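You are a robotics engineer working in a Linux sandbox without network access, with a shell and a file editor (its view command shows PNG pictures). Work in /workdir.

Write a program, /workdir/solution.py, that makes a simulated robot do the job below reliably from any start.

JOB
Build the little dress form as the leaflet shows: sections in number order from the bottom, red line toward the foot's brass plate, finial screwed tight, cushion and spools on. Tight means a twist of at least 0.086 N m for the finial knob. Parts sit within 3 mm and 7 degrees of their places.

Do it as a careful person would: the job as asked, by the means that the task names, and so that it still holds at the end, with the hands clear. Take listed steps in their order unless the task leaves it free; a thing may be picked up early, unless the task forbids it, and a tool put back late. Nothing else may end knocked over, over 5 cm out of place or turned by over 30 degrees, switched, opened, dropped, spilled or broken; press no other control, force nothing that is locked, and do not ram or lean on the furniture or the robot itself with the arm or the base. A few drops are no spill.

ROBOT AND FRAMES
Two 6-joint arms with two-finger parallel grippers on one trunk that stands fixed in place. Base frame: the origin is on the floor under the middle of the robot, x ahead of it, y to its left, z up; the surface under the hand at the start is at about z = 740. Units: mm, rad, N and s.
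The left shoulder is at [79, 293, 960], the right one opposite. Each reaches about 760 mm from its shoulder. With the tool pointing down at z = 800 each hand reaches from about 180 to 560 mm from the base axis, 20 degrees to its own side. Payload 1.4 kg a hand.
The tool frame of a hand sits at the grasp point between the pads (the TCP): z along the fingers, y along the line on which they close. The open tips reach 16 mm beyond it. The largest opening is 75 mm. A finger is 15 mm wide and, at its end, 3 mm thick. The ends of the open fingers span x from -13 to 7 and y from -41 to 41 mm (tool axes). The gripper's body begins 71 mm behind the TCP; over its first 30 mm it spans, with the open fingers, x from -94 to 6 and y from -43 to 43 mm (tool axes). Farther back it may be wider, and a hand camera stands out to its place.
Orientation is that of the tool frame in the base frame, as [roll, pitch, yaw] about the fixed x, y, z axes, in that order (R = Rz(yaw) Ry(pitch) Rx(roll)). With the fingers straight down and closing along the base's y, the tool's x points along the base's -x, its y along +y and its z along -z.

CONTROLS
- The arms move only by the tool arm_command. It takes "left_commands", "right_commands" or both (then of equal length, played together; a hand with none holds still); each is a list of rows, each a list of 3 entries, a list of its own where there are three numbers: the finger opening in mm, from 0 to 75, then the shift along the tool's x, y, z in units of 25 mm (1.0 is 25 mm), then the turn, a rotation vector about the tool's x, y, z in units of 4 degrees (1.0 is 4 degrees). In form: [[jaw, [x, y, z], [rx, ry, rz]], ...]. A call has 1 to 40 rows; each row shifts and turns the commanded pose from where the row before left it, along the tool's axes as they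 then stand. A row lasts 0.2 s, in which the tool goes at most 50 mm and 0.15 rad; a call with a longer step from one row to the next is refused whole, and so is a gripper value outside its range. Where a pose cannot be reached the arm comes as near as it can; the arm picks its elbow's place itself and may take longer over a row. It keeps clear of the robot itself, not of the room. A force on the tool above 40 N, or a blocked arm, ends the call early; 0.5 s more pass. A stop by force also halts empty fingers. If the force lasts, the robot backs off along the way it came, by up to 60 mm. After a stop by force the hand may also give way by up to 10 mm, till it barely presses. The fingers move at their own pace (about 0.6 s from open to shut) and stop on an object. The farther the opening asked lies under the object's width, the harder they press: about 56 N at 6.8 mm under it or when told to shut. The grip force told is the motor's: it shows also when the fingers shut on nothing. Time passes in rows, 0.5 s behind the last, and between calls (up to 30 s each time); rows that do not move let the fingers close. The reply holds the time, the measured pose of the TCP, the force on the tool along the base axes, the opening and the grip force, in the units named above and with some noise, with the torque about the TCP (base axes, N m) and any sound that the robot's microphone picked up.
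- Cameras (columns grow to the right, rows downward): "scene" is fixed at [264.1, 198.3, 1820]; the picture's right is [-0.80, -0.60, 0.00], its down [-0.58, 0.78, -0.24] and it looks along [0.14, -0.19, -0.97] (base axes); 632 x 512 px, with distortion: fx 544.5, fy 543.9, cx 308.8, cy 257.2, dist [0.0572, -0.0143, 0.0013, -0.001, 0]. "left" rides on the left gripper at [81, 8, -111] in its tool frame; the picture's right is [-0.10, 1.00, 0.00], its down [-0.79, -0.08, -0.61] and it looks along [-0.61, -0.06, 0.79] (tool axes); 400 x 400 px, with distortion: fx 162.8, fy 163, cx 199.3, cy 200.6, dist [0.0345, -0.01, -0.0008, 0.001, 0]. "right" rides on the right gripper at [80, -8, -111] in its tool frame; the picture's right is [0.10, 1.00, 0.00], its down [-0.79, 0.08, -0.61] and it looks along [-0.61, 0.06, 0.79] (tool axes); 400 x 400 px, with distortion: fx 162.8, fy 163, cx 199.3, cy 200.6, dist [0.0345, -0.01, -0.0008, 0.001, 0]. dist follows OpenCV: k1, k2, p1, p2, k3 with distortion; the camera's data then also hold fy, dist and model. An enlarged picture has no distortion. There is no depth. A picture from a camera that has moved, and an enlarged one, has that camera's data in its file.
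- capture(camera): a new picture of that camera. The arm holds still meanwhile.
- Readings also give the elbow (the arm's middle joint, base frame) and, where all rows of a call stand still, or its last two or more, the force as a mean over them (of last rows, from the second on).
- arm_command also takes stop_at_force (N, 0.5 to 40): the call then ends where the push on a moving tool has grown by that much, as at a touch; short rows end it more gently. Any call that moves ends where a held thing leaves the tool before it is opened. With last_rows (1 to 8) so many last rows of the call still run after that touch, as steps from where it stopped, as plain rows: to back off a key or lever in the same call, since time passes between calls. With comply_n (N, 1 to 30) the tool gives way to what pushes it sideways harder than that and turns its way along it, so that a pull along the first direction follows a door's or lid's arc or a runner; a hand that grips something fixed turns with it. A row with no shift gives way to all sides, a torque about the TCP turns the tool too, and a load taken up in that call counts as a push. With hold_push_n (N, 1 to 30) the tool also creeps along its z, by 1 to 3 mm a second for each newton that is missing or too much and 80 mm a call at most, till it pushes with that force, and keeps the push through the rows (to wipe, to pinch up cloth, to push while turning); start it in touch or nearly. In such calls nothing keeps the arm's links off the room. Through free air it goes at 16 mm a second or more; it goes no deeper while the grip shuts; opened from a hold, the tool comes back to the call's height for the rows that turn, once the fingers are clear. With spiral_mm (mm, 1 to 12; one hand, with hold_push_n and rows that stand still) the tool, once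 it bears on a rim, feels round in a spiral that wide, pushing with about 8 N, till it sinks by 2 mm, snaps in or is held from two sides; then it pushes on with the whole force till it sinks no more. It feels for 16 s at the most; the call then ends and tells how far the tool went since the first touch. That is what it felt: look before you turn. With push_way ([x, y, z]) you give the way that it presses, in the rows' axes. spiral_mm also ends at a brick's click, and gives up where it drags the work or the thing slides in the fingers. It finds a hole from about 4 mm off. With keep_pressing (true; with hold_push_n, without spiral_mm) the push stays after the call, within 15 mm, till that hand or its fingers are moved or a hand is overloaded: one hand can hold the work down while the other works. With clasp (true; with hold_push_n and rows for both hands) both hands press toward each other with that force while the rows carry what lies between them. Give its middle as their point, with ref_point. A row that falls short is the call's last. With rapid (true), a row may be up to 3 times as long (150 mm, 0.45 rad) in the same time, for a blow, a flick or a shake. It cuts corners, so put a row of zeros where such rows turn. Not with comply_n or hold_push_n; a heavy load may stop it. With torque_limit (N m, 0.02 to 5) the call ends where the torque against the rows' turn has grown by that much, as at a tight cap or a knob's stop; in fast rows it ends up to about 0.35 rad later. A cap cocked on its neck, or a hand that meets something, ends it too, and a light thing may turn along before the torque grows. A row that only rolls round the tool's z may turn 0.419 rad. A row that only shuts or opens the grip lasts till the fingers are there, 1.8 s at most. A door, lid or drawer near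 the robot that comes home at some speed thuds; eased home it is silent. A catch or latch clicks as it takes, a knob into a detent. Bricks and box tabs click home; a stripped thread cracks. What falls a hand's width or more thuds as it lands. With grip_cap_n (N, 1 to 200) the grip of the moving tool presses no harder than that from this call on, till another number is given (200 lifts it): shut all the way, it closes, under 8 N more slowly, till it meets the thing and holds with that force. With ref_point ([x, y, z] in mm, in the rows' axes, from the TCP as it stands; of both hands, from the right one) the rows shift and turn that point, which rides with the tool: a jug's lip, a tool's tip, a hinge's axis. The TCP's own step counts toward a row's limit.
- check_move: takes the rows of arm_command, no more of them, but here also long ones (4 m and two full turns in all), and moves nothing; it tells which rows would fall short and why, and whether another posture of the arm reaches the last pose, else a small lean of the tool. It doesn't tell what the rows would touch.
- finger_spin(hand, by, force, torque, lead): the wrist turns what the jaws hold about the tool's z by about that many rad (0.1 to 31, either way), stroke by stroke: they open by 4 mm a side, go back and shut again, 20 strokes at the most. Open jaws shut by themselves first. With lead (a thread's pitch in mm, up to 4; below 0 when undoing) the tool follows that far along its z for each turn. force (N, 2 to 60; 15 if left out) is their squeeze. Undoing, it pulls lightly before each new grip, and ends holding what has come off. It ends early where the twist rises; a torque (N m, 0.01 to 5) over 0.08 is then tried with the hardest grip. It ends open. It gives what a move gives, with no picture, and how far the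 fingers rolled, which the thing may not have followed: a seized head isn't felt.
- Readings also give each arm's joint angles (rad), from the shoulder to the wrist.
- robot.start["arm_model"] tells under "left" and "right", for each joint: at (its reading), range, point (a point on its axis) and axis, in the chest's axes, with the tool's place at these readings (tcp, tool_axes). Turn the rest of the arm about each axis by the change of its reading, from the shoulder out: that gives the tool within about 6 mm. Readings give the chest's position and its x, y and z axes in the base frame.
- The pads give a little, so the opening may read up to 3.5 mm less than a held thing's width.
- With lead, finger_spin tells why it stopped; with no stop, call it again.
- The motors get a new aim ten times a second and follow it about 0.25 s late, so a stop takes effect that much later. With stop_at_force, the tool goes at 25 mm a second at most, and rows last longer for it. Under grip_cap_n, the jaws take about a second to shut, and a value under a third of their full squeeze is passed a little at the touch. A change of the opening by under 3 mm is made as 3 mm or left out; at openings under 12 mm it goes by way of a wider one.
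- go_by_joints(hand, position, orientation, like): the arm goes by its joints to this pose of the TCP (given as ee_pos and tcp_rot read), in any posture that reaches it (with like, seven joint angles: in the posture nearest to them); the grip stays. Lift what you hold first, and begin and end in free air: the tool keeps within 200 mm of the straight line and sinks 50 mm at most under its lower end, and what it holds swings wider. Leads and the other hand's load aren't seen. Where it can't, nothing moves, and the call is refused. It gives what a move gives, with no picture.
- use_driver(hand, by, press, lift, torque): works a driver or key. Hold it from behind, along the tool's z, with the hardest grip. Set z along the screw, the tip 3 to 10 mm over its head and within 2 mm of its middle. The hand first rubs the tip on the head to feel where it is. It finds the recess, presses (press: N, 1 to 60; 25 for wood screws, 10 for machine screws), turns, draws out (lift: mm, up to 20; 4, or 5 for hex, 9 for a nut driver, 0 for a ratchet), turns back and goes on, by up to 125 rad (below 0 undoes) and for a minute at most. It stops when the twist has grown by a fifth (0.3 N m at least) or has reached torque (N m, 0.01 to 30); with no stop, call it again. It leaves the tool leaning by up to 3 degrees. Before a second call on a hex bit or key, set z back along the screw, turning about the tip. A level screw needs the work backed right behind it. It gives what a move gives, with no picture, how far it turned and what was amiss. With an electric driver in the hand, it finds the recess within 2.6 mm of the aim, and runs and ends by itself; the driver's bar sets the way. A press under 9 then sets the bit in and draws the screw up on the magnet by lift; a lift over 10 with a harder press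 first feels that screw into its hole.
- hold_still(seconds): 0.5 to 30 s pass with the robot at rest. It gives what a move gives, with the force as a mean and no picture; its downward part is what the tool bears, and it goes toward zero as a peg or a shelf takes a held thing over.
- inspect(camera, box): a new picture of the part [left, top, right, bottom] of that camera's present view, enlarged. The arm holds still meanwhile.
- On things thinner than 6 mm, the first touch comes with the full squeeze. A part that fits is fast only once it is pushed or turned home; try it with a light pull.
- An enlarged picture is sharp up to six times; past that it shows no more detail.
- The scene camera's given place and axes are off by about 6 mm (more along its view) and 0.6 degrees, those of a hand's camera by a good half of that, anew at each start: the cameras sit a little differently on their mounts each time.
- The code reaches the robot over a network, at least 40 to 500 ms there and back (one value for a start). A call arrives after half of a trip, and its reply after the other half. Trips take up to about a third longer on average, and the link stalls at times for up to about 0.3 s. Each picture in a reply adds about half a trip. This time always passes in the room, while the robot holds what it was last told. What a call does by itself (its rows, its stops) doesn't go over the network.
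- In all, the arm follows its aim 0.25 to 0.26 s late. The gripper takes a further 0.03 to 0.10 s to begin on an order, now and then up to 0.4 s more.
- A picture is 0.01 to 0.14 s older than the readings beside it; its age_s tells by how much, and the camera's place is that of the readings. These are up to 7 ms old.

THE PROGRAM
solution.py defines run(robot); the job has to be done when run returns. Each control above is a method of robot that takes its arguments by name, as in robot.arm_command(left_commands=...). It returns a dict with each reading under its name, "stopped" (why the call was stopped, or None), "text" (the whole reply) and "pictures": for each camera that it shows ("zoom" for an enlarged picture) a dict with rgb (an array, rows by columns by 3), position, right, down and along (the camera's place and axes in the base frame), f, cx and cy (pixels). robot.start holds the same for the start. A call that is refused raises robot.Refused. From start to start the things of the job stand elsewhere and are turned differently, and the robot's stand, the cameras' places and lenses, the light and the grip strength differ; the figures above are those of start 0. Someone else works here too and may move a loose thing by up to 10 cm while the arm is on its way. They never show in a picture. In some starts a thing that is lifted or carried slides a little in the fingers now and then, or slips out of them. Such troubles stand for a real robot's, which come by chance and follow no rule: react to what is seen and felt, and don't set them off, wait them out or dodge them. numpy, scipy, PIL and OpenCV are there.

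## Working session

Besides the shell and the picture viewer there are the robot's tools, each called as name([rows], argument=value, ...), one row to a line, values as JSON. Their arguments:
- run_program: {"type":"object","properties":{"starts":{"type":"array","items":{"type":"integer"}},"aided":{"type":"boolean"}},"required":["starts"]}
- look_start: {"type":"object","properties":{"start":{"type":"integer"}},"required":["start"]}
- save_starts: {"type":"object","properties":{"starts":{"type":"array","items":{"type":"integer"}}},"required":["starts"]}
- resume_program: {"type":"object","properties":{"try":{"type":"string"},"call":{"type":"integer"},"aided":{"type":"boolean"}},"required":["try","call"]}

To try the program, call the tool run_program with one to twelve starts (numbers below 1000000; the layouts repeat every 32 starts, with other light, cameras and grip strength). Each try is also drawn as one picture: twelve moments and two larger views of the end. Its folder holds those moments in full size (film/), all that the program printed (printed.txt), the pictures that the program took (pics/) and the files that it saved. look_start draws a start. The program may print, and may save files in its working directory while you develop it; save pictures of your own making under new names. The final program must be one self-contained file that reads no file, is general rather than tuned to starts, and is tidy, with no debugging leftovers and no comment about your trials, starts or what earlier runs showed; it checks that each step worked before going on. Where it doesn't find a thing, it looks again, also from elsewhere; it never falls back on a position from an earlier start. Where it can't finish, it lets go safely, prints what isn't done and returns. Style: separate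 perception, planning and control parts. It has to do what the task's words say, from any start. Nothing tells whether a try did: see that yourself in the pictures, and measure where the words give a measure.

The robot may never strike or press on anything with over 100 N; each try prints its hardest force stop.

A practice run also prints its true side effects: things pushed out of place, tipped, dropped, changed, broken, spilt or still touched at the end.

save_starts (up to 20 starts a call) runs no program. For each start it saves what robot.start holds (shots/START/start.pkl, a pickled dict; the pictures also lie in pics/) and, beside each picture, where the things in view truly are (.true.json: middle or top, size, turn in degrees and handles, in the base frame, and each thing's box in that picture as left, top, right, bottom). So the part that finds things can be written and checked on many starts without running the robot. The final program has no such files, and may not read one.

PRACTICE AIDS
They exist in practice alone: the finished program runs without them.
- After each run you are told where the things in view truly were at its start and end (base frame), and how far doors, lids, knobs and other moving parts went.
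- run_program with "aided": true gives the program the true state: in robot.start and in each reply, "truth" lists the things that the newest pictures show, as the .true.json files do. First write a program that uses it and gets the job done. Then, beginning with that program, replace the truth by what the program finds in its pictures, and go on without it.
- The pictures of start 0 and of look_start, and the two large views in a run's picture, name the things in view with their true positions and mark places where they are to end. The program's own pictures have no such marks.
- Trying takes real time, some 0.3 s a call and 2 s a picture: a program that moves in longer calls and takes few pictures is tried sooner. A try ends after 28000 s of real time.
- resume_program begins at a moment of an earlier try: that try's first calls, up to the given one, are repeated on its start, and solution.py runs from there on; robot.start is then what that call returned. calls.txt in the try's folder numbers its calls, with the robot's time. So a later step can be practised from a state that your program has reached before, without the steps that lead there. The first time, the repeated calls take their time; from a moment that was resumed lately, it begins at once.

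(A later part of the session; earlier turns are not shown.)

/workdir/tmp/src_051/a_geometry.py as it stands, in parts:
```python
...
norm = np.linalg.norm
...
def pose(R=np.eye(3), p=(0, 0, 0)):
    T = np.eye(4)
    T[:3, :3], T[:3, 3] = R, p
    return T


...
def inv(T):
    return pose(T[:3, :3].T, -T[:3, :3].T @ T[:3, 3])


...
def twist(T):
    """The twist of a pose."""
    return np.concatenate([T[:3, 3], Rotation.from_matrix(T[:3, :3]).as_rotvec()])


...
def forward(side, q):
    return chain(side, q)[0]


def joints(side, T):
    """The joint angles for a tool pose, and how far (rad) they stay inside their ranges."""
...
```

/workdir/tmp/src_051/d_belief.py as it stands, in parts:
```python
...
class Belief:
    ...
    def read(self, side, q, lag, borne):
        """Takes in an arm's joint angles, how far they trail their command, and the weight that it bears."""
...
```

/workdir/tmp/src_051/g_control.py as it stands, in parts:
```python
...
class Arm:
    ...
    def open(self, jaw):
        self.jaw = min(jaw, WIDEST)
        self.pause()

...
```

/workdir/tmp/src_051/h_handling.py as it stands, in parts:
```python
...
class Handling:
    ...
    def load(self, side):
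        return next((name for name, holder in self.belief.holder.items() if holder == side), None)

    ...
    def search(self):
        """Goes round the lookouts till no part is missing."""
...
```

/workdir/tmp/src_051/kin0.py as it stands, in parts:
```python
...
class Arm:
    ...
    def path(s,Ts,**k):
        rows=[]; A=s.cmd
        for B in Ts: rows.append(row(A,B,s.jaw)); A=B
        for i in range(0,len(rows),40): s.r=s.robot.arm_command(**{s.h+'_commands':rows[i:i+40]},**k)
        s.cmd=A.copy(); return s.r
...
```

```bash
cd /workdir && sed -n 123,285p src/h_handling.py; sed -n 18,60p src/j_job.py
```

```text
        raise Setback("can't find: " + ", ".join(name for name in ORDER if name not in self.belief.poses))

    def approach(self, move):
        """Brings the open hand over a part and makes sure of it and of its neighbours."""
        name, side, on_foot = move.name, move.side, self.belief.on_foot(move.name)
        self.arms[side].jaw = move.grasp.opening
        self.hover(side, self.belief.where(name) @ move.grasp.hand, HOVER + 15, HOVER, 25)
        if not self.eyes[side].confirm(name, IN_HAND if on_foot else on_table(1.5, 0.04)):
            if not (on_foot and self.eyes[side].find_perched(name)):
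                self.belief.forget(name)
            raise Setback(f"the {name} isn't where it was")
        self.look_round(side, name)

    def grip(self, move):
        """Brings the fingers round a part, by sight, and closes them."""
        name, side, grasp = move.name, move.side, move.grasp
        arm, eye, belief = self.arms[side], self.eyes[side], self.belief
        T = belief.where(name) @ grasp.hand
        if self.planner.room(name).reaches(side, T, grasp.opening, HOVER) < 1.5:
            raise Setback(f"there is no room to take the {name}")
        up = UP if belief.fallen(name) else belief.where(name)[:3, 2]
        arm.settle(shift(*22 * up) @ T, 2.0, 4.0, 2)
        arm.glide(T)
        if not eye.confirm(name, on_table(0.7, 0.015)):
            raise Setback(f"the {name} isn't between the fingers")
        T = belief.where(name) @ grasp.hand
        note("at", arm.miss(T))
        for correct in (arm.glide, arm.glide, arm.ease, arm.glide):
            if norm(arm.miss(T) / GRIP_PLAY) > 1:
                correct(T)
                arm.steady()
                note("again", correct.__name__, arm.miss(T))
        if norm(arm.miss(T) / GRIP_PLAY) > (2 if grasp.width < 12 and name == "pole" else 4):
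            raise Setback(f"the hand doesn't get to the {name}")
        held = inv(T) @ shift(*arm.miss(T)) @ belief.where(name)
        held[1, 3] = inv(grasp.hand)[1, 3]
        arm.shut(SOFT_SQUEEZE if name == "cushion" else SQUEEZE if grasp.width > 24 else FULL_GRIP)
        note("gripped", name, "gap", arm.gap, "width", grasp.width, "force", arm.force, "moved", arm.miss(T))
        least, most = 0.85 * grasp.width - 2, 1.05 * grasp.width + 2.5
        if belief.fallen(name):
            least, most = 3, grasp.opening - 3
        if not least < arm.gap < most:
            raise Setback(f"the fingers didn't close on the {name}")
        belief.put(name, held, IN_HAND, side)

    def pick(self, move):
        name, side = move.name, move.side
        self.grip(move)
        if name == "foot":
            self.arms[side].hoist(shift(0, 0, 27) @ self.belief.hand(side), FOOT_WEIGHT)
        else:
            self.rise(side, 22 + self.belief.on_foot(name) * PLACES[name][1])
        self.check_load(side)
        note("lifted", name, "gap", self.arms[side].gap, "force", self.arms[side].force, "moved", twist(move.grasp.hand @ self.belief.poses[name]) * [1, 1, 1, 57, 57, 57])

    def slide(self, move):
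        """Draws a part that lies too far out over the felt: the foot half lifted, the cushion under a fingertip."""
        name, side, grasp = move.name, move.side, move.grasp
        arm, T = self.arms[side], self.belief.where(name) @ grasp.hand
        if grasp.width:
            self.grip(move)
        else:
            arm.settle(shift(0, 0, 14) @ T, 2.0, 3.0)
            arm.glide(T, 25)
            self.belief.put(name, inv(grasp.hand), IN_HAND, side)
        arm.weight = FOOT_WEIGHT / 2 if grasp.width else -2.5
        arm.glide(T, 25)
        arm.glide(move.target @ grasp.hand, 35)
        note("slid", arm.miss(move.target @ grasp.hand), arm.force)
        self.release(side)

    def check_load(self, side, by_sight=True):
        name = self.load(side)
        if self.arms[side].gap < 1.5 or by_sight and not self.eyes[side].confirm(name, IN_HAND):
            raise Setback(f"the {name} isn't in the hand as it should be")

    def hand_for(self, name, target):
        """The tool pose that gives a held part a pose; a round part keeps its present turn."""
        if name in ROUND:
            target = target @ pose(rz(heading(inv(target) @ self.belief.where(name))))
        return target @ inv(self.belief.poses[name])

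    def let_go(self, side):
        arm = self.arms[side]
        arm.relax()
        if arm.gap > 1.5:
            arm.open(arm.gap + 14)

    def set_down(self, side, target, by_sight=True):
        arm, belief, name = self.arms[side], self.belief, self.load(side)
        self.hover(side, target @ inv(belief.poses[name]), 25, 15)
        self.look_round(side)
        self.check_load(side, by_sight)
        T = self.hand_for(name, target)
        if self.planner.room().reaches(side, T, arm.gap + 12, 15) < 1.5:
            raise Setback(f"there is no room to put the {name} down")
        arm.settle(shift(0, 0, 12) @ T, 4.0, 2.5, 3)
        for depth in (1.5, 3.5, 6.0):
            arm.glide(shift(0, 0, -depth) @ T, 30)
            if arm.miss(T)[2] > -1.0:
                break
        note("down", arm.miss(T), arm.force)
        self.release(side)

    def release(self, side):
        """Leaves a held part on the table, and sees how it has come to rest."""
        belief, name = self.belief, self.load(side)
        now = belief.where(name)
        self.let_go(side)
        belief.put(name, standing(*now[:2, 3], heading(now)), on_table(1, 0.02))
        self.rise(side, HOVER)
        if lean(now) > 0.15 or not self.eyes[side].confirm(name, on_table(2, 0.04)):
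            belief.forget(name)
            self.look_round(side)

    def lose(self, name):
        self.belief.forget(name)

    def recover(self):
        """After a setback: gets the working hand clear and empty, and looks afresh."""
        side = self.busy
        if side is None:
            return
        arm, name = self.arms[side], self.load(side)
        arm.await_fingers()
        if name and (arm.gap < 1.5 or arm.jaw > 0):
            note("DROPPED", name)
            self.lose(name)
            name = None
        if name is None and arm.jaw == 0:
            self.let_go(side)
        if self.clearance(side, arm.q) < 40:
            self.rise(side, HOVER)
        self.look_round(side)
        if name is None:
            return
        in_sight = self.eyes[side].confirm(name, IN_HAND * 2)
        target = self.planner.spot_for_load(name, side, arm.gap)
        if target is None:
            return self.unload(side)
        self.set_down(side, target, in_sight)

    def unload(self, side):
        """The last resort: lowers a load straight down till it all but touches something, and lets go."""
        now = self.belief.hand(side)
        poses = [shift(0, 0, -depth) @ now for depth in range(0, 400, 2)]
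        free = list(itertools.takewhile(lambda T: self.belief.readings_for(side, T)[1] > 0.01
                                        and self.clearance(side, self.belief.readings_for(side, T)[0]) > 1, poses))
        if free:
            self.arms[side].glide(free[-1], 40)
        self.let_go(side)
        self.belief.forget(self.load(side))
        self.rise(side, HOVER)
    def plan(self, name, way, ghosts=(), away_from=None):
        return self.planner.plan(name, way, ghosts, self.moves[name], away_from)

    def begin(self, move):
        """Should the move fail, its grasp is less likely to be chosen again."""
        self.moves[move.name].append(move)
        self.approach(move)

    def shift_part(self, move):
        self.begin(move)
        if move.way == "slide":
            self.slide(move)
        else:
            self.pick(move)
            self.set_down(move.side, move.target)
        if move.name in self.belief.poses and not self.belief.fallen(move.name):
            self.moves[move.name].clear()

    def stage(self, name):
        """Stands a part on a handier spot of the table, or else moves a neighbour that hems it in."""
        for part in [name] + [other for other in self.planner.neighbours(name) if other not in self.built]:
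            moves = [self.plan(part, way, away_from=None if part == name else name) for way in ("lift", "slide")]
            if any(moves):
                return self.shift_part(min(filter(None, moves), key=lambda move: move.cost))
        self.belief.forget(name)
        raise Setback(f"no hand can take the {name} where it seems to be")

    def place_foot(self, name):
        """Stands the foot where both hands reach the top of the form, with its plate toward the robot if that works."""
        move = self.plan(name, "fit")
        if move is None:
            return self.stage(name)
        self.shift_part(move)
        if math.sin(heading(move.target)) < 0 or self.tries["place_foot", name] > 1:
            self.built.append(name)

    def make_handy(self, name):
        """Sees to it that a part can be taken for building once the form has grown to its place."""
        if self.tries["make_handy", name] > 3 or self.plan(name, "fit", ORDER[1:ORDER.index(name)]):
            self.handy.add(name)
        else:
            self.stage(name)
```

View /workdir/runs/052_start524/film.png

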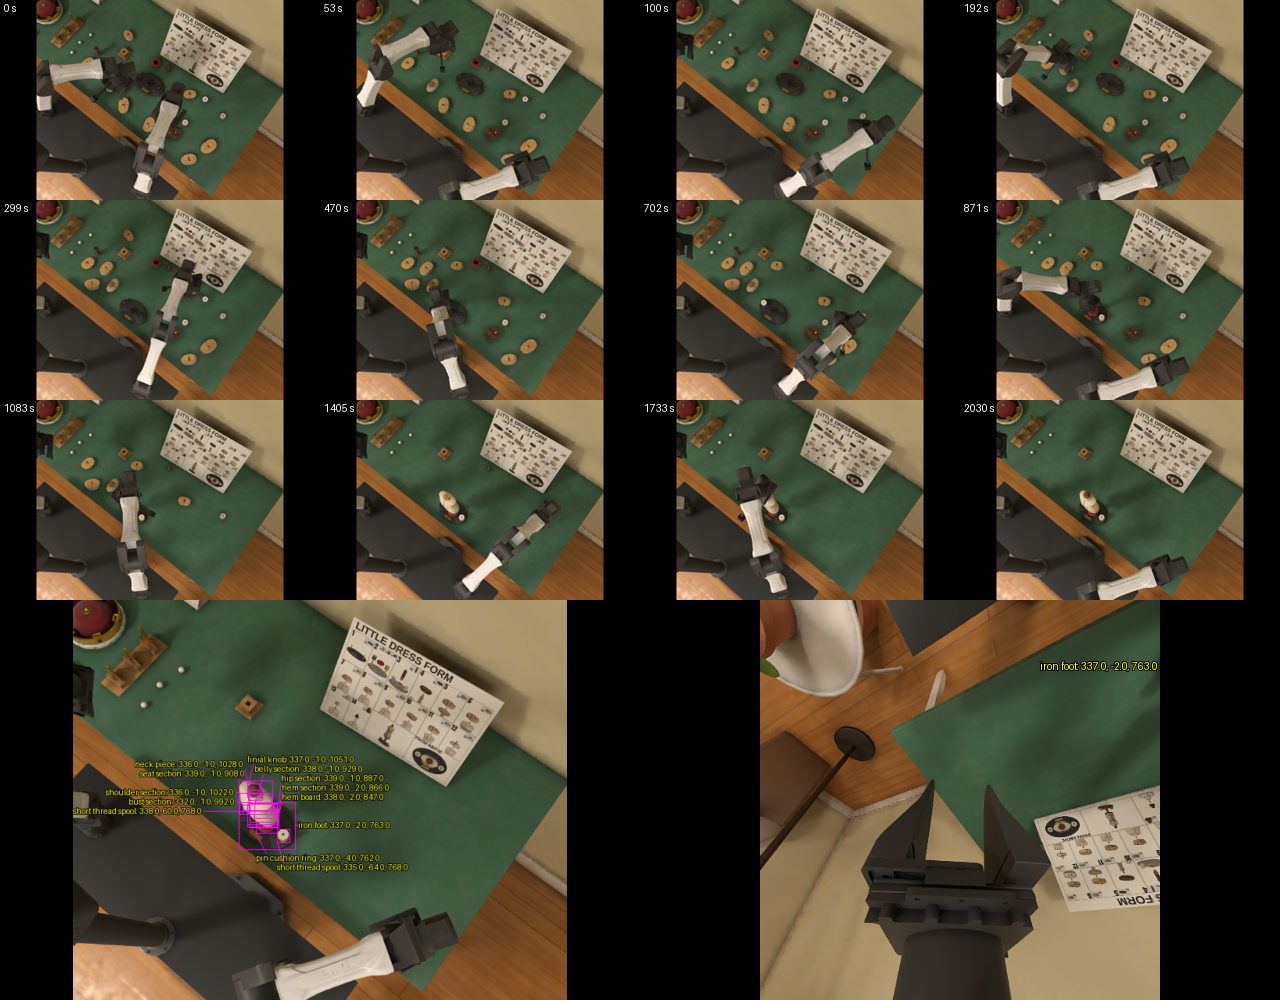

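```bash
cd /workdir && python3 - <<'E'
import re
L=[l.split() for l in open('runs/052_start524/calls.txt')]
s=''
prev=0;pic=0
out=[]
for l in L[:520]:
    n,t,name=int(l[0]),float(l[1]),l[3]
    if name in('inspect','capture'):
        pic+=1
        if out and out[-1].startswith('p'): out[-1]='p%d'%pic
        else: out.append('p%d'%pic)
    else:
        out.append(('J' if name=='go_by_joints' else 'a%d@%d(%.0f)'%(n,t,t-prev))+(' '.join(l[4:])))
    prev=t
print(' '.join(out))
E
ls runs/052_start524/pics | head -5;  ls runs/052_start524/pics | wc -l
```

```text
J J a3@6(3) J p18 a23@19(3) J p26 a33@27(3) J p28 a37@33(5) J p33 a44@40(3) J a46@42(1) p34 a48@45(3) J a50@47(1) p37 a54@52(4) J a56@54(1) p39 a59@58(3) J p40 a62@62(3) J p43 a67@68(4) J a69@70(1) a70@72(1) p47 a75@77(4) J p49 a79@81(3) J p52 a84@89(6) J a86@93(3) J p54 a90@98(4) J p56 a94@103(3) J p57 a97@109(5) J p58 a100@113(3) J a102@115(1) p59 a104@119(3) J a106@121(1) p60 a108@124(4) J a110@127(1) p61 a112@130(3) J p62 a115@134(3) J p63 a118@139(3) J a120@141(1) p64 a122@145(4) J p65 a125@149(2) J p66 a128@155(6) J a130@166(10) J p68 a134@173(5) a135@175(2) p69 a137@178(3) a138@179(2) p70 a140@185(6) J p72 a144@191(5) a145@193(2) a146@194(1) a147@196(2) a148@197(2) p73 a150@202(5) J p75 a154@209(5) a155@213(4) a156@215(2) p76 a158@216(1) a159@219(2) a160@221(2) p77 a162@228(7) J p79 a166@234(5) a167@236(2) a168@237(1) a169@238(2) a170@240(2) p80 a172@245(4) J a174@247(1) p82 a177@253(5) a178@254(2) p83 a180@257(2) a181@258(2) a182@259(1) a183@261(1) a184@265(4) p84 a186@269(4) J p86 a190@275(5) a191@277(2) a192@278(1) a193@280(2) a194@281(2) a195@283(2) p87 a197@293(10) J a199@299(5) J a201@301(1) p89 a204@307(5) a205@311(4) a206@312(2) a207@313(1) p90 a209@315(1) a210@316(1) a211@318(1) a212@319(1) a213@322(3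) a214@323(2) a215@324(1) a216@326(1) p91 a218@329(3) J p93 a222@335(5) a223@337(2) a224@338(1) a225@339(2) a226@341(2) p94 a228@353(11) J a230@358(4) J a232@360(1) p96 a235@366(5) a236@370(4) a237@372(2) a238@373(1) p97 a240@375(1) a241@376(1) a242@377(1) a243@379(2) a244@380(2) a245@382(1) p98 a247@387(5) J p100 a251@393(5) a252@397(4) a253@399(2) a254@400(1) a255@402(2) a256@404(2) p101 a258@410(6) J a260@415(4) J p103 a264@421(5) a265@423(2) p104 a267@425(1) a268@426(1) a269@430(5) a270@433(3) a271@435(2) p105 a273@440(5) J p107 a277@447(5) p108 a279@451(4) p109 a281@457(6) a282@461(4) a283@470(9) a284@471(1) a285@472(1) p110 a287@474(1) a288@475(2) a289@477(2) p111 a291@484(6) J a293@489(5) J a295@492(1) p113 a298@497(5) a299@499(2) a300@500(1) a301@501(1) p114 a303@503(1) a304@504(1) a305@507(3) a306@509(2) a307@510(1) p115 a309@517(7) J p117 a313@524(5) p118 a315@530(6) p119 a317@536(5) p120 a319@542(6) p121 a321@547(6) a322@549(1) a323@550(2) p123 a326@554(3) a327@555(1) a328@556(2) a329@558(2) a330@563(4) J p125 a334@572(8) J a336@577(5) a337@579(2) a338@581(2) p126 a340@587(6) J p128 a344@594(5) a345@598(4) a346@600(2) p129 a348@601(1) a349@602(1) a350@606(3) a351@608(3) a352@610(1) a353@611(1) a354@612(1) a355@614(2) p130 a357@631(16) J a359@636(4) J p132 a363@640(1) p133 a365@646(6) J a367@652(5) J p135 a371@658(5) a372@660(2) p136 a374@661(1) a375@664(3) a376@666(2) p137 a378@674(8) J p139 a382@680(5) a383@682(2) a384@683(1) a385@684(1) a386@686(1) a387@687(2) a388@689(2) p140 a390@702(13) J p142 a394@709(5) a395@710(2) p143 a397@714(3) a398@715(2) p144 a400@722(6) J p146 a404@728(5) p147 a406@732(4) p148 a408@737(4) p149 a410@744(7) a411@749(6) a412@751(1) p150 a414@752(1) a415@754(2) a416@755(2) p151 a418@763(8) J p153 a422@770(5) a423@774(4) a424@775(2) p154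 a426@778(3) a427@780(2) p155 a429@784(4) J p157 a433@791(5) p158 a435@795(4) p159 a437@800(4) p160 a439@804(4) p161 a441@810(6) a442@819(9) a443@820(2) a444@825(4) a445@826(1) p162 a447@827(1) a448@829(2) a449@830(2) p163 a451@835(5) J a453@840(4) J p165 a457@847(5) a458@848(2) p166 a460@850(2) a461@852(2) p167 a463@857(6) J p169 a467@864(5) p170 a469@870(6) a470@877(7) a471@878(1) p171 a473@880(2) a474@882(2) a475@883(2) p172 a477@889(6) J a479@893(4) J p174 a483@900(5) a484@902(2) p175 a486@904(3) a487@906(2) p176 a489@914(8) J p178 a493@920(5) p179 a495@926(5) a496@930(4) a497@931(1) p180 a499@933(1) a500@934(2) a501@936(2) p181 a503@942(6) J p183 a507@948(5) a508@950(2) p184 a510@951(1) a511@952(1) a512@956(4) a513@958(1) a514@960(2) a515@962(2) p185 a517@968(7) J p187
000_left.json
000_left.png
000_right.json
000_right.png
000_scene.json
802
```

```bash
cd /workdir && grep -h "hoist" runs/05[01]_*/log.txt runs/048_*/log.txt | cut -c1-110 | awk '{print}' | head -60; grep -n "FOOT_WEIGHT =" -B1 src/*.py; grep -n -B8 "gripped foot" runs/051_start474/log.txt | grep -i "plan\|move\|step" | cut -c1-220; sed -n 305,345p runs/051_start474/log.txt | grep -v measure | cut -c1-200
```

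```text
[c188 p86 t240] hoist 11.50 [-2.7  1.2  1. ] [ -1.1   1.  -11.3] 
[c185 p84 t269] hoist 11.50 [1.  0.7 6. ] [ -0.1   1.7 -11.3] 
[c184 p81 t286] hoist 11.50 [-0.9  1.6  1.8] [  0.7   0.  -11.9] 
[c191 p91 t263] hoist 11.50 [2.6 1.  3.5] [ -0.4   0.5 -12.1] 
[c207 p84 t289] hoist 11.50 [-2.4 -0.3  4.5] [  0.2  -0.5 -11.5] 
[c189 p89 t261] hoist 11.50 [-2.9 -2.2  2.4] [  0.4  -0.2 -11.1] 
[c198 p91 t251] hoist 11.50 [4.1 0.5 5.9] [  0.1  -0.4 -11.3] 
[c270 p117 t415] hoist 11.50 [-2.1  2.   6.3] [  1.    0.4 -13.1] 
[c204 p95 t346] hoist 11.50 [-1.9 -1.1  5.2] [  0.4   0.5 -12.2] 
[c189 p89 t277] hoist 11.50 [-0.8  0.3  1.8] [ -0.1  -0.8 -11.9] 
[c242 p105 t414] hoist 11.50 [-5.4 -0.6  3.8] [ -4.7  -1.1 -10.9] 
[c300 p119 t538] hoist 11.50 [-5.2  1.6  3.6] [ -1.9   3.  -11. ] 
[c187 p85 t247] hoist 11.50 [-1.4  0.2  1.6] [  1.   -0.3 -11.8] 
[c190 p86 t244] hoist 11.50 [-0.1 -1.4  3.4] [  1.1   0.9 -11.8] 
[c181 p80 t265] hoist 11.50 [0.3 0.7 4.8] [ -0.1   0.3 -12.1] 
[c192 p83 t273] hoist 11.50 [-0.6 -0.7  4.5] [ -2.6   2.  -10.9] 
[c227 p97 t343] hoist 11.50 [1.5 1.3 7.1] [ -0.1  -0.7 -12.1] 
[c223 p108 t311] hoist 11.50 [ 1.2 -1.8  4.5] [ -1.3   0.1 -11.5] 
[c215 p98 t277] hoist 11.50 [2.2 0.5 3.8] [  0.3   0.8 -11.7] 
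[c218 p98 t274] hoist 11.50 [0.4 0.8 6.2] [ -0.6  -0.3 -11.5] 
[c201 p86 t351] hoist 11.50 [-2.1 -1.7  7.3] [ -0.6  -1.3 -11.9] 
[c252 p108 t412] hoist 11.50 [-3.  -0.1  4.5] [  1.1   0.9 -10.7] 
[c161 p74 t242] hoist 11.50 [-0.8 -0.   4.4] [  0.4  -0.3 -11.6] 
[c209 p97 t307] hoist 11.50 [-3.1  2.   2.6] [  2.9   1.6 -12.1] 
[c214 p94 t298] hoist 11.50 [-0.1 -0.5  2.9] [ -0.3  -0.2 -11.7] 
[c167 p80 t244] hoist 11.50 [ 3.1 -1.8  5. ] [  0.1  -0.1 -11. ] 
[c257 p105 t398] hoist 11.50 [-6.9  6.2  0. ] [  1.6  -0.5 -11.3] 
src/h_handling.py-22-SOFT_SQUEEZE, SQUEEZE, FULL_GRIP = 6.0, 16.0, 200.0
src/h_handling.py:23:FOOT_WEIGHT = 11.5
316:[c208 p94 t350] gripped foot gap 19.80 width 20.00 force [-2.5 -0.7 -0.6] moved [ 0.9 -0.7  0.9] 
363:[c238 p105 t404] gripped foot gap 19.80 width 20.00 force [-4.4 -2.2  0.6] moved [0.  1.7 0.9] 
392:[c260 p111 t447] gripped foot gap 19.80 width 20.00 force [2.  1.2 0.7] moved [-1.3 -1.   0.9] 
429:[c296 p119 t529] gripped foot gap 19.80 width 20.00 force [-1.2 -1.1  0.6] moved [ 0.1  0.6 -1.1] 
[c201 p92 t336] way round foot 0.83 0.57 
[c203 p93 t342] settle [ 1.1 -0.1  0.1] 
[c205 p94 t344] way round foot 0.59 0.56 
[c205 p94 t344] at [-1.2 -1.4 -4.8] 
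[c206 p94 t346] again glide [ 1.  -0.9  1.9] 
[c207 p94 t348] again glide [ 0.5 -1.  -0.5] 
[c208 p94 t350] gripped foot gap 19.80 width 20.00 force [-2.5 -0.7 -0.6] moved [ 0.9 -0.7  0.9] 
[c216 p94 t368] DROPPED foot 
[c219 p96 t369] spot [570.  -97.5 750. ] 32.397415 
[c219 p96 t369] identify foot 0.26 r0.00 | foot 0.20 r0.00 
[c219 p96 t369] identify foot 0.23 r0.00 | foot 0.21 r0.00 | foot 0.11 r0.00 
[c220 p97 t369] spot [ 770. -165.  750.] 22.12151 
[c220 p97 t369] identify section 3 0.22 r0.00 | section 3 0.19 r0.00 | section 7 0.13 r0.00 | section 7 0.09 r0.00 
[c220 p97 t369] identify foot 0.17 r0.00 
[c221 p98 t369] spot [ 770.  -237.5  750. ] 24.621233 
[c221 p98 t369] identify shoulder 0.20 r0.00 | section 3 0.18 r0.00 | section 4 0.16 r0.00 | section 2 0.15 r0.00 
[c221 p98 t369] identify foot 0.27 r0.00 | foot 0.18 r0.00 | foot 0.16 r0.00 | foot 0.15 r0.00 
[c222 p99 t369] spot [770.  -42.5 750. ] 17.466545 
[c222 p99 t369] identify section 2 0.18 r0.00 | section 3 0.12 r0.00 | section 3 0.12 r0.00 | section 7 0.09 r0.00 
[c222 p99 t369] identify foot 0.13 r0.00 
[c223 p100 t369] spot [770.  25. 750.] 15.232755 
[c223 p100 t369] identify foot 0.09 r0.00 | foot 0.08 r0.00 
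[c223 p100 t369] identify foot 0.28 r0.00 | foot 0.25 r0.00 | foot 0.15 r0.00 | foot 0.14 r0.00 
[c223 p100 t369] ===== find foot 
```

```bash
cd /workdir && cat src/z_dev.py | head -90; cat tmp/main_all.py; sed -n 345,440p runs/051_start474/log.txt | grep -v "measure\|identify\|spot\|way round" | cut -c1-220
```

```text
from j_job import *
import os, pickle, time, traceback, glob, re
np.set_printoptions(precision=1, suppress=True, linewidth=200)
def wrap(angle): return (angle + math.pi) % math.tau - math.pi
class Dev:
    """recording wrapper (development only)"""
    def __init__(s, robot):
        s.robot = robot; s.start = robot.start; s.Refused = robot.Refused; s.log = []; s.n = 0; s.pic = 0; s.truth = {}; s.t = 0
        s.keep(robot.start, 'start', {})
        s.resumed = robot.start.get('time', 1) > 0.5
        if s.resumed: s.start = pickle.load(open('/workdir/shots/0/start.pkl', 'rb'))
    def keep(s, r, name, k):
        if 'time' in r: s.t = r['time']
        if r.get('truth'):
            sp = 0
            for t in r['truth']:
                key = t['name']
                if 'spool' in key: key += str(sp); sp += 1
                s.truth[key] = t
            s.last_truth = r['truth']
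        r = dict(r)
        if r.get('pictures'): r['pictures'] = {c: {**p, 'rgb': None} for c, p in r['pictures'].items()}
        s.log.append((name, k, r))
    def __getattr__(s, name):
        if name.startswith('__'): raise AttributeError(name)
        def call(**k):
            r = getattr(s.robot, name)(**k); s.n += 1
            if r.get('pictures'): s.pic += 1
            s.keep(r, name, k)
            if r.get('stopped'): note('STOPPED', name, r['stopped'])
            if 'sound' in r.get('text', '').lower() or 'heard' in r.get('text', '').lower(): note('TEXT', r['text'][:900])
            return r
        return call
DEV = {}
def _fmt(w):
    if isinstance(w, Sighting): return 'q=%.2f n=%.0f px=%.2f' % (w.quality, w.support, w.pixel)
    if isinstance(w, float): return '%.2f' % w
    if isinstance(w, list) and w and isinstance(w[0], tuple) and len(w[0]) == 4: return ' | '.join('%s %.2f r%.2f' % (f[1], f[0], f[3]) for f in w[:4])
    return str(w)
def _note(*words):
    r = DEV['robot']
    extra = ''
    if str(words[0]) in ('measure', 'fingers'): extra = ' chi=%.0f' % getattr(DEV['job'].belief, 'surprise', -1)
    print('[c%d p%d t%.0f]' % (r.n, r.pic, r.t), *[_fmt(w) for w in words], extra, file=DEV['out'], flush=True)
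    sg = [w for w in words if isinstance(w, Sighting)] + [w[0][2] for w in words if isinstance(w, list) and w and isinstance(w[0], tuple) and len(w[0]) == 4]
    if sg and hasattr(sg[0], 'outline'):
        o = sg[0].outline; e = o.errors(sg[0].pose)[0]
        DEV.setdefault('marks', []).append((r.pic, words[0], str(words[1])[:12], o.view.project(carry(sg[0].pose, o.points)).astype(np.float16), e.astype(np.float16), o.strength.astype(np.float16)))
def _install():
    import sys
    for m in list(sys.modules.values()):
        if getattr(m, '__file__', '') and '/workdir/src/' in (m.__file__ or '') and hasattr(m, 'note'): m.note = _note
    globals()['note'] = _note
TRUE = {'iron foot': 'foot', 'pin cushion ring': 'cushion', 'turned pole': 'pole', 'hem board': 'hem board', 'hem section': 'section 1', 'hip section': 'section 2', 'seat section': 'section 3', 'belly section': 'section 4', 'waist section': 'section 5', 'rib section': 'section 6', 'bust section': 'section 7', 'shoulder section': 'shoulder', 'neck piece': 'neck', 'finial knob': 'finial'}
def compare(job, truth):
    sp = ['blue spool', 'yellow spool']; rows = []
    for t in truth:
        n = TRUE.get(t['name']) or (sp.pop(0) if 'spool' in t['name'] else None)
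        if n is None: continue
        if n not in job.belief.poses: note('MISSING', n, t['centre']); continue
        V = SHAPES[n].vertices; T = job.belief.where(n); c = carry(T, (V.min(0) + V.max(0)) / 2)
        dy = 0 if n in ROUND else np.degrees(wrap(heading(T) - np.radians(t['yaw'])))
        if n == 'pole': dy = (dy + 45) % 90 - 45
        rows.append((n, c, c - t['centre'], dy))
    if len(rows) > 3:
        A = np.vstack([[[1, 0, -c[1]], [0, 1, c[0]]] for n, c, d, y in rows]); b = np.concatenate([d[:2] for n, c, d, y in rows]); w = np.ones(len(b))
        for _ in range(10): x = np.linalg.lstsq(A * w[:, None], b * w, rcond=None)[0]; w = 1 / np.sqrt(1 + (b - A @ x) ** 2)
        res = (b - A @ x).reshape(-1, 2)
        note('COMPARE gauge', x * [1, 1, 1e3], 'worst %.1f mm' % abs(res).max(), 'yaw %.1f' % max(abs(r[3]) for r in rows), [(r[0], e.round(1).tolist(), round(r[3], 1)) for r, e in zip(rows, res) if abs(e).max() > 1.5 or abs(r[3]) > 3].__repr__())
def run(robot):
    r = Dev(robot); DEV.update(robot=r, out=open(os.environ.get('DEVLOG', 'log.txt'), 'w')); _install(); t0 = time.process_time()
    try:
        job = DEV['job'] = Job(r)
        dev_main(job, r)
    except Exception:
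        print(traceback.format_exc().strip().splitlines()[-1]); note('CRASH', traceback.format_exc())
    finally:
        note('cpu', time.process_time() - t0)
        if not os.environ.get('DEVLOG'): pickle.dump(r.log, open('log.pkl', 'wb'))
        pickle.dump(DEV.get('marks', []), open(os.environ.get('DEVLOG', 'log.txt')[:-4] + '_marks.pkl', 'wb'))
def attach(job, r):
    for o in [job, *job.arms.values(), *job.eyes.values()]: o.robot = r
def save(job, r, tag, index):
    attach(job, None); recs = {s: e.records for s, e in job.eyes.items()}
    for e in job.eyes.values(): e.records = []
    try:
        state = dict(index=index, belief=job.belief.__dict__, arms={s: a.__dict__.copy() for s, a in job.arms.items()}, eyes={s: dict(felts=e.felts, wide=View(e.wide.image[:1, :1], e.wide.focal, e.wide.centre, e.wide.lens).__dict__) for s, e in job.eyes.items()},
                     planner={k: v for k, v in job.planner.__dict__.items() if k != 'belief'}, job={k: v for k, v in job.__dict__.items() if k not in ('belief', 'arms', 'eyes', 'planner', 'robot', 'moves')})
        state['moves'] = {n: [(m.name, m.side, tuple(m.grasp), m.target) for m in v] for n, v in job.moves.items()}
        for a in state['arms'].values(): a.pop('belief'); a.pop('robot')
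def dev_main(job, r):
    run_all(job, r)
[c227 p102 t379] ===== place_foot foot 
[c227 p102 t379] plan foot fit right 1.47 0.38 0.00 
[c233 p104 t394] settle [1.  1.9 5.5] 
[c234 p104 t399] settle [-1.1  0.3 -5.7] 
[c236 p105 t401] at [-1.3 -0.2 -2.9] 
[c237 p105 t403] again glide [1.  0.5 0.5] 
[c238 p105 t404] gripped foot gap 19.80 width 20.00 force [-4.4 -2.2  0.6] moved [0.  1.7 0.9] 
[c242 p105 t414] hoist 11.50 [-5.4 -0.6  3.8] [ -4.7  -1.1 -10.9] 
[c245 p106 t417] lifted foot gap 19.80 force [ -0.7  -0.7 -12.1] moved [-0.3  0.   0.6  0.2 -0.1  0.1] 
[c247 p106 t421] DROPPED foot 
[c250 p108 t422] ===== place_foot foot 
[c250 p108 t422] plan foot fit right 3.20 0.38 0.00 
[c255 p110 t436] settle [ 0.5 -2.4 -1.1] 
[c256 p110 t441] settle [ 0.2  1.1 -0.6] 
[c258 p111 t442] at [ 0.1  0.6 -1.6] 
[c259 p111 t445] again glide [-2.   0.6 -0.7] 
[c260 p111 t447] gripped foot gap 19.80 width 20.00 force [2.  1.2 0.7] moved [-1.3 -1.   0.9] 
[c276 p115 t486] settle [-6.2  6.4 -2.9] 
[c277 p115 t491] settle [-3.6  4.  -2.7] 
[c278 p115 t496] settle [-3.6  1.1 -1.1] 
[c280 p115 t499] down [-3.   1.1  0.3] [-0.3  1.2 -6.1] 
[c284 p116 t505] ===== place_foot foot 
[c284 p116 t505] plan foot fit right 2.06 0.10 0.00 
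[c289 p118 t516] settle [ 0.7 -0.1 -0.3] 
[c291 p119 t518] at [-0.8  0.4 -2.6] 
[c292 p119 t520] again glide [ 1.1 -1.9  1.8] 
[c293 p119 t522] again glide [-1.1  1.6 -2.1] 
[c294 p119 t526] again ease [-0.1  2.4 -2.1] 
[c295 p119 t527] again glide [ 0.5  1.1 -1.1] 
[c296 p119 t529] gripped foot gap 19.80 width 20.00 force [-1.2 -1.1  0.6] moved [ 0.1  0.6 -1.1] 
[c300 p119 t538] hoist 11.50 [-5.2  1.6  3.6] [ -1.9   3.  -11. ] 
[c301 p120 t538] lifted foot gap 19.80 force [ -1.9   3.  -11. ] moved [ 0.2  0.1 -1.   0.4 -0.1  0. ] 
[c306 p122 t554] settle [-7.  -6.8 -2.2] 
[c307 p122 t559] settle [-2.3 -2.7  1.1] 
[c310 p122 t563] down [-2.5 -4.1 -1.5] [-0.3  0.9 -4.4] 
[c314 p123 t569] ===== make_handy yellow spool 
```

```bash
cd /workdir && cat > tmp/lag.py <<'E'
import sys, pickle, glob, re, math, numpy as np
sys.path.insert(0,'/workdir/src')
from g_control import *
np.set_printoptions(precision=3, suppress=True, linewidth=200)
def qof(side, r):
    q = np.delete(r[f"{side}_joint angles"], 2) - np.array([0, 0, 1, 1, 1, 0]) * math.pi / 2
    return q * [-1, 1, 1, 1, -1, -1] if side == "left" else q
def track(run):
    log = pickle.load(open(run+'/log.pkl','rb'))
    cmd = {s: forward(s, qof(s, log[0][2])) for s in ('left','right')}
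    out = {}
    for n,(name,k,r) in enumerate(log):
        if name=='go_by_joints':
            s=k['hand']; cmd[s]=pose(Rotation.from_euler('xyz',k['orientation']).as_matrix(), k['position']) if True else None
        elif name=='arm_command':
            s='left' if 'left_commands' in k else 'right'
            rows=k[s+'_commands']
            m=re.search(r'stopped in row (\d+)', r['stopped'] or '')
            if m: rows=rows[:int(m.group(1))]
            for j,t,w in rows:
                cmd[s]=cmd[s]@pose(Rotation.from_rotvec(np.radians(4)*np.array(w)).as_matrix(), 25*np.array(t))
        else: continue
        q=qof(s,r); T=forward(s,q)
        d=cmd[s][:3,3]-T[:3,3]; a=norm(twist(inv(T)@cmd[s])[3:])
        out[n]=(s,len(k.get(s+'_commands',[])),q,T,d,a,joints(s,cmd[s])[0]-q,r['stopped'],r[s+'_force'])
        if r['stopped']: cmd[s]=T
    return out
if __name__=='__main__':
    run='runs/051_start474'; o=track(run)
    for n in [*range(208,216),*range(238,248),*range(260,280),*range(296,311)]:
        if n in o:
            s,rows,q,T,d,a,dq,st,f=o[n]
            print(n,rows,'p',T[:3,3].round(),'tilt %.0f'%np.degrees(np.arccos(-T[2,2])),'lag',d.round(),'%.0f'%norm(d),'ang %.2f'%a,'dq',dq.round(2),'F',f,(st or '')[11:50])
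    for run in sorted(glob.glob('runs/05[01]_*')+glob.glob('runs/048_*')):
        try: o=track(run)
        except Exception as e: print(run,e); continue
        for m in re.finditer(r'\[c(\d+) .*hoist',open(run+'/log.txt').read()):
            n=int(m.group(1)); s,rows,q,T,d,a,dq,st,f=o[n]
            print(run[5:],n,rows,'reach %.0f'%norm(T[:2,3]-[79,293 if s=='left' else -293]),'tilt %.0f'%np.degrees(np.arccos(-T[2,2])),'lag %.0f'%norm(d),'ang %.2f'%a,'dq',dq.round(2))
E
grep -n "^def pose" -A6 src/a_geometry.py; python3 tmp/lag.py 2>&1 | cut -c1-190
```

```text
43:def pose(R=np.eye(3), p=(0, 0, 0)):
44-    T = np.eye(4)
45-    T[:3, :3], T[:3, 3] = R, p
46-    return T
47-
48-
49-def shift(x, y, z):
208 3 p [553. -89. 787.] tilt 29 lag [ 4. -1.  6.] 7 ang 0.01 dq [-0.   -0.01 -0.01  0.    0.    0.  ] F [-2.5, -0.7, -0.6] 
209 3 p [554. -89. 789.] tilt 29 lag [15.  6. 20.] 26 ang 0.07 dq [ 0.   -0.02 -0.01 -0.03  0.    0.  ] F [-2.7, -1.8, -3.3] 
210 4 p [555. -90. 791.] tilt 30 lag [28. 13. 42.] 53 ang 0.14 dq [ 0.   -0.05 -0.03 -0.06  0.01  0.  ] F [-1.7, -1.1, -6.3] 
211 4 p [559. -89. 794.] tilt 31 lag [36. 15. 60.] 72 ang 0.19 dq [ 0.   -0.07 -0.04 -0.08  0.01  0.01] F [1.8, 0.1, -9.5] 
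212 18 p [545. -89. 789.] tilt 27 lag [ 49.  23. 103.] 116 ang 0.28 dq [ 0.01 -0.13 -0.07 -0.08  0.02  0.  ] F [0.7, -0.9, -7.0] row 18 (right hand): the arm was blocke
213 3 p [545. -89. 789.] tilt 27 lag [-0. -0. -0.] 0 ang 0.00 dq [-0.  0. -0.  0.  0. -0.] F [0.1, 0.6, -5.5] 
214 3 p [545. -89. 789.] tilt 27 lag [-0. -0. -0.] 0 ang 0.00 dq [-0.  0. -0.  0.  0. -0.] F [-1.1, -0.2, -5.8] 
215 12 p [590. -73. 925.] tilt 43 lag [-10.  -3. -27.] 29 ang 0.09 dq [ 0.    0.05 -0.02  0.06  0.    0.  ] F [0.9, 0.6, 0.3] row 11 (right hand): the held thing lef
238 3 p [568. -87. 782.] tilt 25 lag [-1.  1. -4.] 4 ang 0.01 dq [ 0.    0.01 -0.01  0.   -0.    0.  ] F [-4.4, -2.2, 0.6] 
239 4 p [569. -87. 785.] tilt 25 lag [13.  7. 19.] 24 ang 0.06 dq [ 0.   -0.02 -0.01 -0.03 -0.01  0.  ] F [-5.8, -1.0, -3.0] 
240 4 p [569. -88. 787.] tilt 25 lag [25. 13. 40.] 49 ang 0.13 dq [ 0.   -0.05 -0.03 -0.05 -0.01 -0.  ] F [-0.7, -0.6, -7.3] 
241 3 p [572. -87. 790.] tilt 26 lag [32. 15. 58.] 68 ang 0.17 dq [ 0.   -0.07 -0.04 -0.06 -0.02 -0.01] F [-2.3, -1.3, -10.7] 
242 17 p [578. -86. 813.] tilt 27 lag [26. 15. 72.] 78 ang 0.17 dq [-0.   -0.09 -0.06 -0.02 -0.03  0.  ] F [-4.7, -1.1, -10.9] 
243 3 p [578. -85. 814.] tilt 27 lag [25. 15. 71.] 77 ang 0.17 dq [-0.   -0.09 -0.05 -0.02 -0.03  0.  ] F [-0.3, -0.4, -11.2] 
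244 3 p [579. -85. 816.] tilt 27 lag [25. 15. 69.] 75 ang 0.17 dq [-0.   -0.09 -0.05 -0.02 -0.03  0.  ] F [-0.7, -0.7, -12.1] 
246 18 p [573. -86. 900.] tilt 35 lag [-10.  -3.  -1.] 11 ang 0.01 dq [-0.   -0.05  0.09 -0.04 -0.02 -0.01] F [1.5, 0.5, 0.9] row 5 (right hand): the held thing left
247 3 p [574. -86. 901.] tilt 35 lag [-0. -0. -1.] 1 ang 0.00 dq [ 0.  0. -0.  0.  0.  0.] F [0.5, -0.2, -0.6] 
260 3 p [565. -77. 786.] tilt 30 lag [-2. -1. -2.] 3 ang 0.01 dq [ 0.    0.    0.    0.    0.01 -0.  ] F [2.0, 1.2, 0.7] 
261 4 p [566. -78. 788.] tilt 30 lag [15.  7. 21.] 27 ang 0.07 dq [ 0.   -0.02 -0.02 -0.03  0.    0.  ] F [-0.6, -0.5, -4.0] 
262 4 p [566. -79. 790.] tilt 30 lag [29. 12. 44.] 54 ang 0.14 dq [-0.   -0.05 -0.03 -0.06  0.01  0.  ] F [-2.4, -0.4, -7.7] 
263 4 p [571. -78. 793.] tilt 31 lag [36. 15. 62.] 73 ang 0.19 dq [ 0.   -0.07 -0.05 -0.07  0.01  0.  ] F [0.7, -0.6, -11.1] 
264 18 p [560. -80. 789.] tilt 28 lag [ 47.  23. 106.] 118 ang 0.28 dq [ 0.   -0.13 -0.07 -0.07  0.01  0.  ] F [0.9, 0.4, -10.0] row 18 (right hand): the arm was blocke
265 3 p [560. -81. 789.] tilt 28 lag [-0.  1.  0.] 1 ang 0.00 dq [ 0. -0.  0.  0. -0.  0.] F [0.3, 0.0, -6.8] 
266 12 p [553. -85. 821.] tilt 27 lag [41. 16. 85.] 95 ang 0.23 dq [-0.   -0.09 -0.09 -0.05  0.01  0.  ] F [-1.1, 0.0, -10.8] row 12 (right hand): the arm was blocke
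267 3 p [553. -85. 821.] tilt 27 lag [0. 0. 0.] 0 ang 0.00 dq [ 0.  0. -0. -0.  0.  0.] F [0.1, 0.0, -10.3] 
268 12 p [552. -86. 864.] tilt 27 lag [31. 11. 71.] 78 ang 0.19 dq [-0.   -0.07 -0.09 -0.03  0.02  0.  ] F [0.6, 0.3, -11.2] row 12 (right hand): the arm was blocke
269 3 p [550. -86. 859.] tilt 27 lag [2. 0. 5.] 5 ang 0.01 dq [-0.   -0.01 -0.   -0.   -0.    0.  ] F [0.8, 1.0, -9.4] 
272 26 p [ 453. -583.  826.] tilt 34 lag [  9. -23.  30.] 39 ang 0.11 dq [-0.   -0.03 -0.04 -0.02  0.05 -0.05] F [0.5, 0.7, -8.7] 
273 0 p [ 436. -586.  817.] tilt 31 lag [ 26. -20.  39.] 52 ang 0.15 dq [ 0.   -0.04 -0.04 -0.06  0.01 -0.  ] F [-2.2, 0.7, -10.9] 
276 20 p [ 437. -587.  806.] tilt 31 lag [ 27. -20.  47.] 58 ang 0.16 dq [ 0.   -0.06 -0.04 -0.06  0.   -0.  ] F [0.8, -0.2, -9.9] 
277 19 p [ 434. -584.  806.] tilt 30 lag [ 27. -20.  45.] 56 ang 0.15 dq [ 0.   -0.06 -0.04 -0.06  0.    0.  ] F [1.1, -1.4, -10.4] 
278 19 p [ 434. -582.  804.] tilt 30 lag [ 26. -20.  45.] 55 ang 0.15 dq [ 0.   -0.06 -0.04 -0.05  0.   -0.  ] F [-0.5, 0.1, -10.3] 
279 5 p [ 432. -583.  793.] tilt 30 lag [ 23. -19.  33.] 44 ang 0.13 dq [-0.   -0.04 -0.03 -0.06  0.   -0.01] F [-1.5, 0.7, -9.1] 
296 3 p [ 433. -584.  777.] tilt 14 lag [-1.  4. -6.] 7 ang 0.02 dq [ 0.01  0.02 -0.01  0.01  0.   -0.  ] F [-1.2, -1.1, 0.6] 
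297 3 p [ 433. -584.  779.] tilt 14 lag [ 8. -6. 12.] 15 ang 0.04 dq [ 0.   -0.02 -0.01 -0.01 -0.   -0.  ] F [-3.0, 2.1, -4.7] 
298 3 p [ 434. -585.  781.] tilt 14 lag [ 14. -11.  25.] 31 ang 0.08 dq [ 0.   -0.04 -0.02 -0.01 -0.   -0.  ] F [0.9, -1.0, -7.5] 
299 3 p [ 434. -585.  782.] tilt 14 lag [ 20. -16.  38.] 46 ang 0.11 dq [ 0.   -0.06 -0.04 -0.02  0.    0.  ] F [0.1, -1.1, -9.2] 
300 16 p [ 438. -589.  805.] tilt 15 lag [ 14. -15.  49.] 53 ang 0.11 dq [-0.   -0.08 -0.04  0.02  0.01  0.  ] F [-1.9, 3.0, -11.0] 
302 33 p [379.  27. 812.] tilt 15 lag [ 9. 15. 29.] 34 ang 0.07 dq [ 0.01 -0.04 -0.04  0.02 -0.01  0.01] F [0.7, -1.3, -9.4] 
303 0 p [378.  28. 812.] tilt 15 lag [ 9. 14. 29.] 34 ang 0.07 dq [ 0.   -0.04 -0.04  0.01 -0.01  0.01] F [-1.4, -0.9, -10.7] 
306 21 p [377.  29. 797.] tilt 15 lag [10. 15. 34.] 39 ang 0.09 dq [ 0.   -0.06 -0.03  0.   -0.02  0.  ] F [2.2, 2.6, -10.9] 
307 19 p [373.  25. 794.] tilt 14 lag [10. 15. 35.] 40 ang 0.09 dq [ 0.   -0.06 -0.03  0.01 -0.02  0.  ] F [-1.3, -0.5, -10.7] 
308 5 p [375.  28. 788.] tilt 15 lag [ 7. 10. 20.] 23 ang 0.05 dq [ 0.   -0.03 -0.02  0.   -0.01 -0.  ] F [0.1, 0.3, -8.8] 
309 3 p [374.  26. 784.] tilt 14 lag [ 4.  5. 15.] 16 ang 0.03 dq [-0.   -0.02 -0.02  0.02 -0.01 -0.  ] F [0.2, 1.1, -5.8] 
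310 2 p [375.  25. 784.] tilt 14 lag [ 6.  5. 13.] 15 ang 0.03 dq [-0.   -0.02 -0.02  0.01 -0.01  0.  ] F [-0.3, 0.9, -4.4] 
048_start384 192 9 reach 515 tilt 23 lag 79 ang 0.19 dq [-0.   -0.09 -0.05 -0.04 -0.01  0.  ]
048_start385 227 9 reach 544 tilt 25 lag 91 ang 0.22 dq [ 0.   -0.11 -0.04 -0.07  0.01 -0.01]
048_start387 223 9 reach 473 tilt 22 lag 69 ang 0.17 dq [-0.   -0.09 -0.05 -0.03  0.02  0.  ]
048_start388 215 9 reach 477 tilt 20 lag 70 ang 0.17 dq [-0.   -0.09 -0.05 -0.03  0.02 -0.  ]
048_start391 218 9 reach 547 tilt 29 lag 93 ang 0.23 dq [ 0.   -0.1  -0.05 -0.07  0.01  0.  ]
048_start393 201 9 reach 560 tilt 29 lag 93 ang 0.22 dq [-0.   -0.1  -0.05 -0.06  0.02  0.  ]
048_start399 252 9 reach 539 tilt 32 lag 86 ang 0.20 dq [ 0.   -0.09 -0.06 -0.04  0.03  0.  ]
048_start404 161 9 reach 469 tilt 24 lag 70 ang 0.18 dq [ 0.   -0.09 -0.04 -0.05 -0.02  0.  ]
048_start405 209 9 reach 491 tilt 26 lag 76 ang 0.19 dq [ 0.01 -0.09 -0.04 -0.06  0.    0.  ]
048_start406 214 9 reach 431 tilt 23 lag 65 ang 0.17 dq [-0.   -0.08 -0.04 -0.04  0.01  0.  ]
048_start408 167 9 reach 467 tilt 18 lag 69 ang 0.18 dq [-0.   -0.09 -0.05 -0.05 -0.01  0.  ]
048_start410 257 9 reach 468 tilt 25 lag 60 ang 0.15 dq [ 0.   -0.08 -0.04 -0.02 -0.01 -0.  ]
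050_start28 188 17 reach 494 tilt 25 lag 70 ang 0.18 dq [ 0.   -0.09 -0.03 -0.05 -0.01  0.  ]
050_start30 185 17 reach 529 tilt 27 lag 83 ang 0.20 dq [ 0.   -0.09 -0.06 -0.05  0.03 -0.  ]
051_start450 184 17 reach 488 tilt 22 lag 72 ang 0.18 dq [-0.   -0.09 -0.04 -0.04 -0.01 -0.  ]
051_start451 191 17 reach 426 tilt 19 lag 63 ang 0.17 dq [-0.   -0.08 -0.04 -0.05  0.01 -0.  ]
051_start457 207 18 reach 559 tilt 29 lag 92 ang 0.22 dq [ 0.   -0.1  -0.05 -0.06  0.01 -0.  ]
051_start458 189 17 reach 430 tilt 25 lag 64 ang 0.16 dq [ 0.   -0.08 -0.05 -0.04  0.01  0.  ]
051_start462 198 19 reach 524 tilt 22 lag 85 ang 0.22 dq [-0.   -0.11 -0.03 -0.08  0.02 -0.01]
051_start467 270 18 reach 527 tilt 26 lag 82 ang 0.19 dq [-0.   -0.1  -0.04 -0.05  0.02  0.  ]
051_start469 204 18 reach 490 tilt 26 lag 77 ang 0.19 dq [-0.   -0.09 -0.05 -0.05  0.    0.  ]
051_start471 189 17 reach 390 tilt 23 lag 59 ang 0.16 dq [ 0.   -0.07 -0.04 -0.05  0.01  0.  ]
051_start474 242 17 reach 540 tilt 27 lag 78 ang 0.17 dq [-0.   -0.09 -0.06 -0.02 -0.03  0.  ]
051_start474 300 16 reach 465 tilt 15 lag 53 ang 0.11 dq [-0.   -0.08 -0.04  0.02  0.01  0.  ]
051_start476 187 17 reach 494 tilt 25 lag 73 ang 0.18 dq [-0.   -0.09 -0.05 -0.05 -0.01  0.  ]
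051_start477 190 17 reach 462 tilt 24 lag 71 ang 0.18 dq [ 0.   -0.09 -0.05 -0.04  0.02  0.  ]
051_start478 181 18 reach 532 tilt 28 lag 86 ang 0.21 dq [-0.   -0.1  -0.04 -0.06  0.03 -0.01]
```

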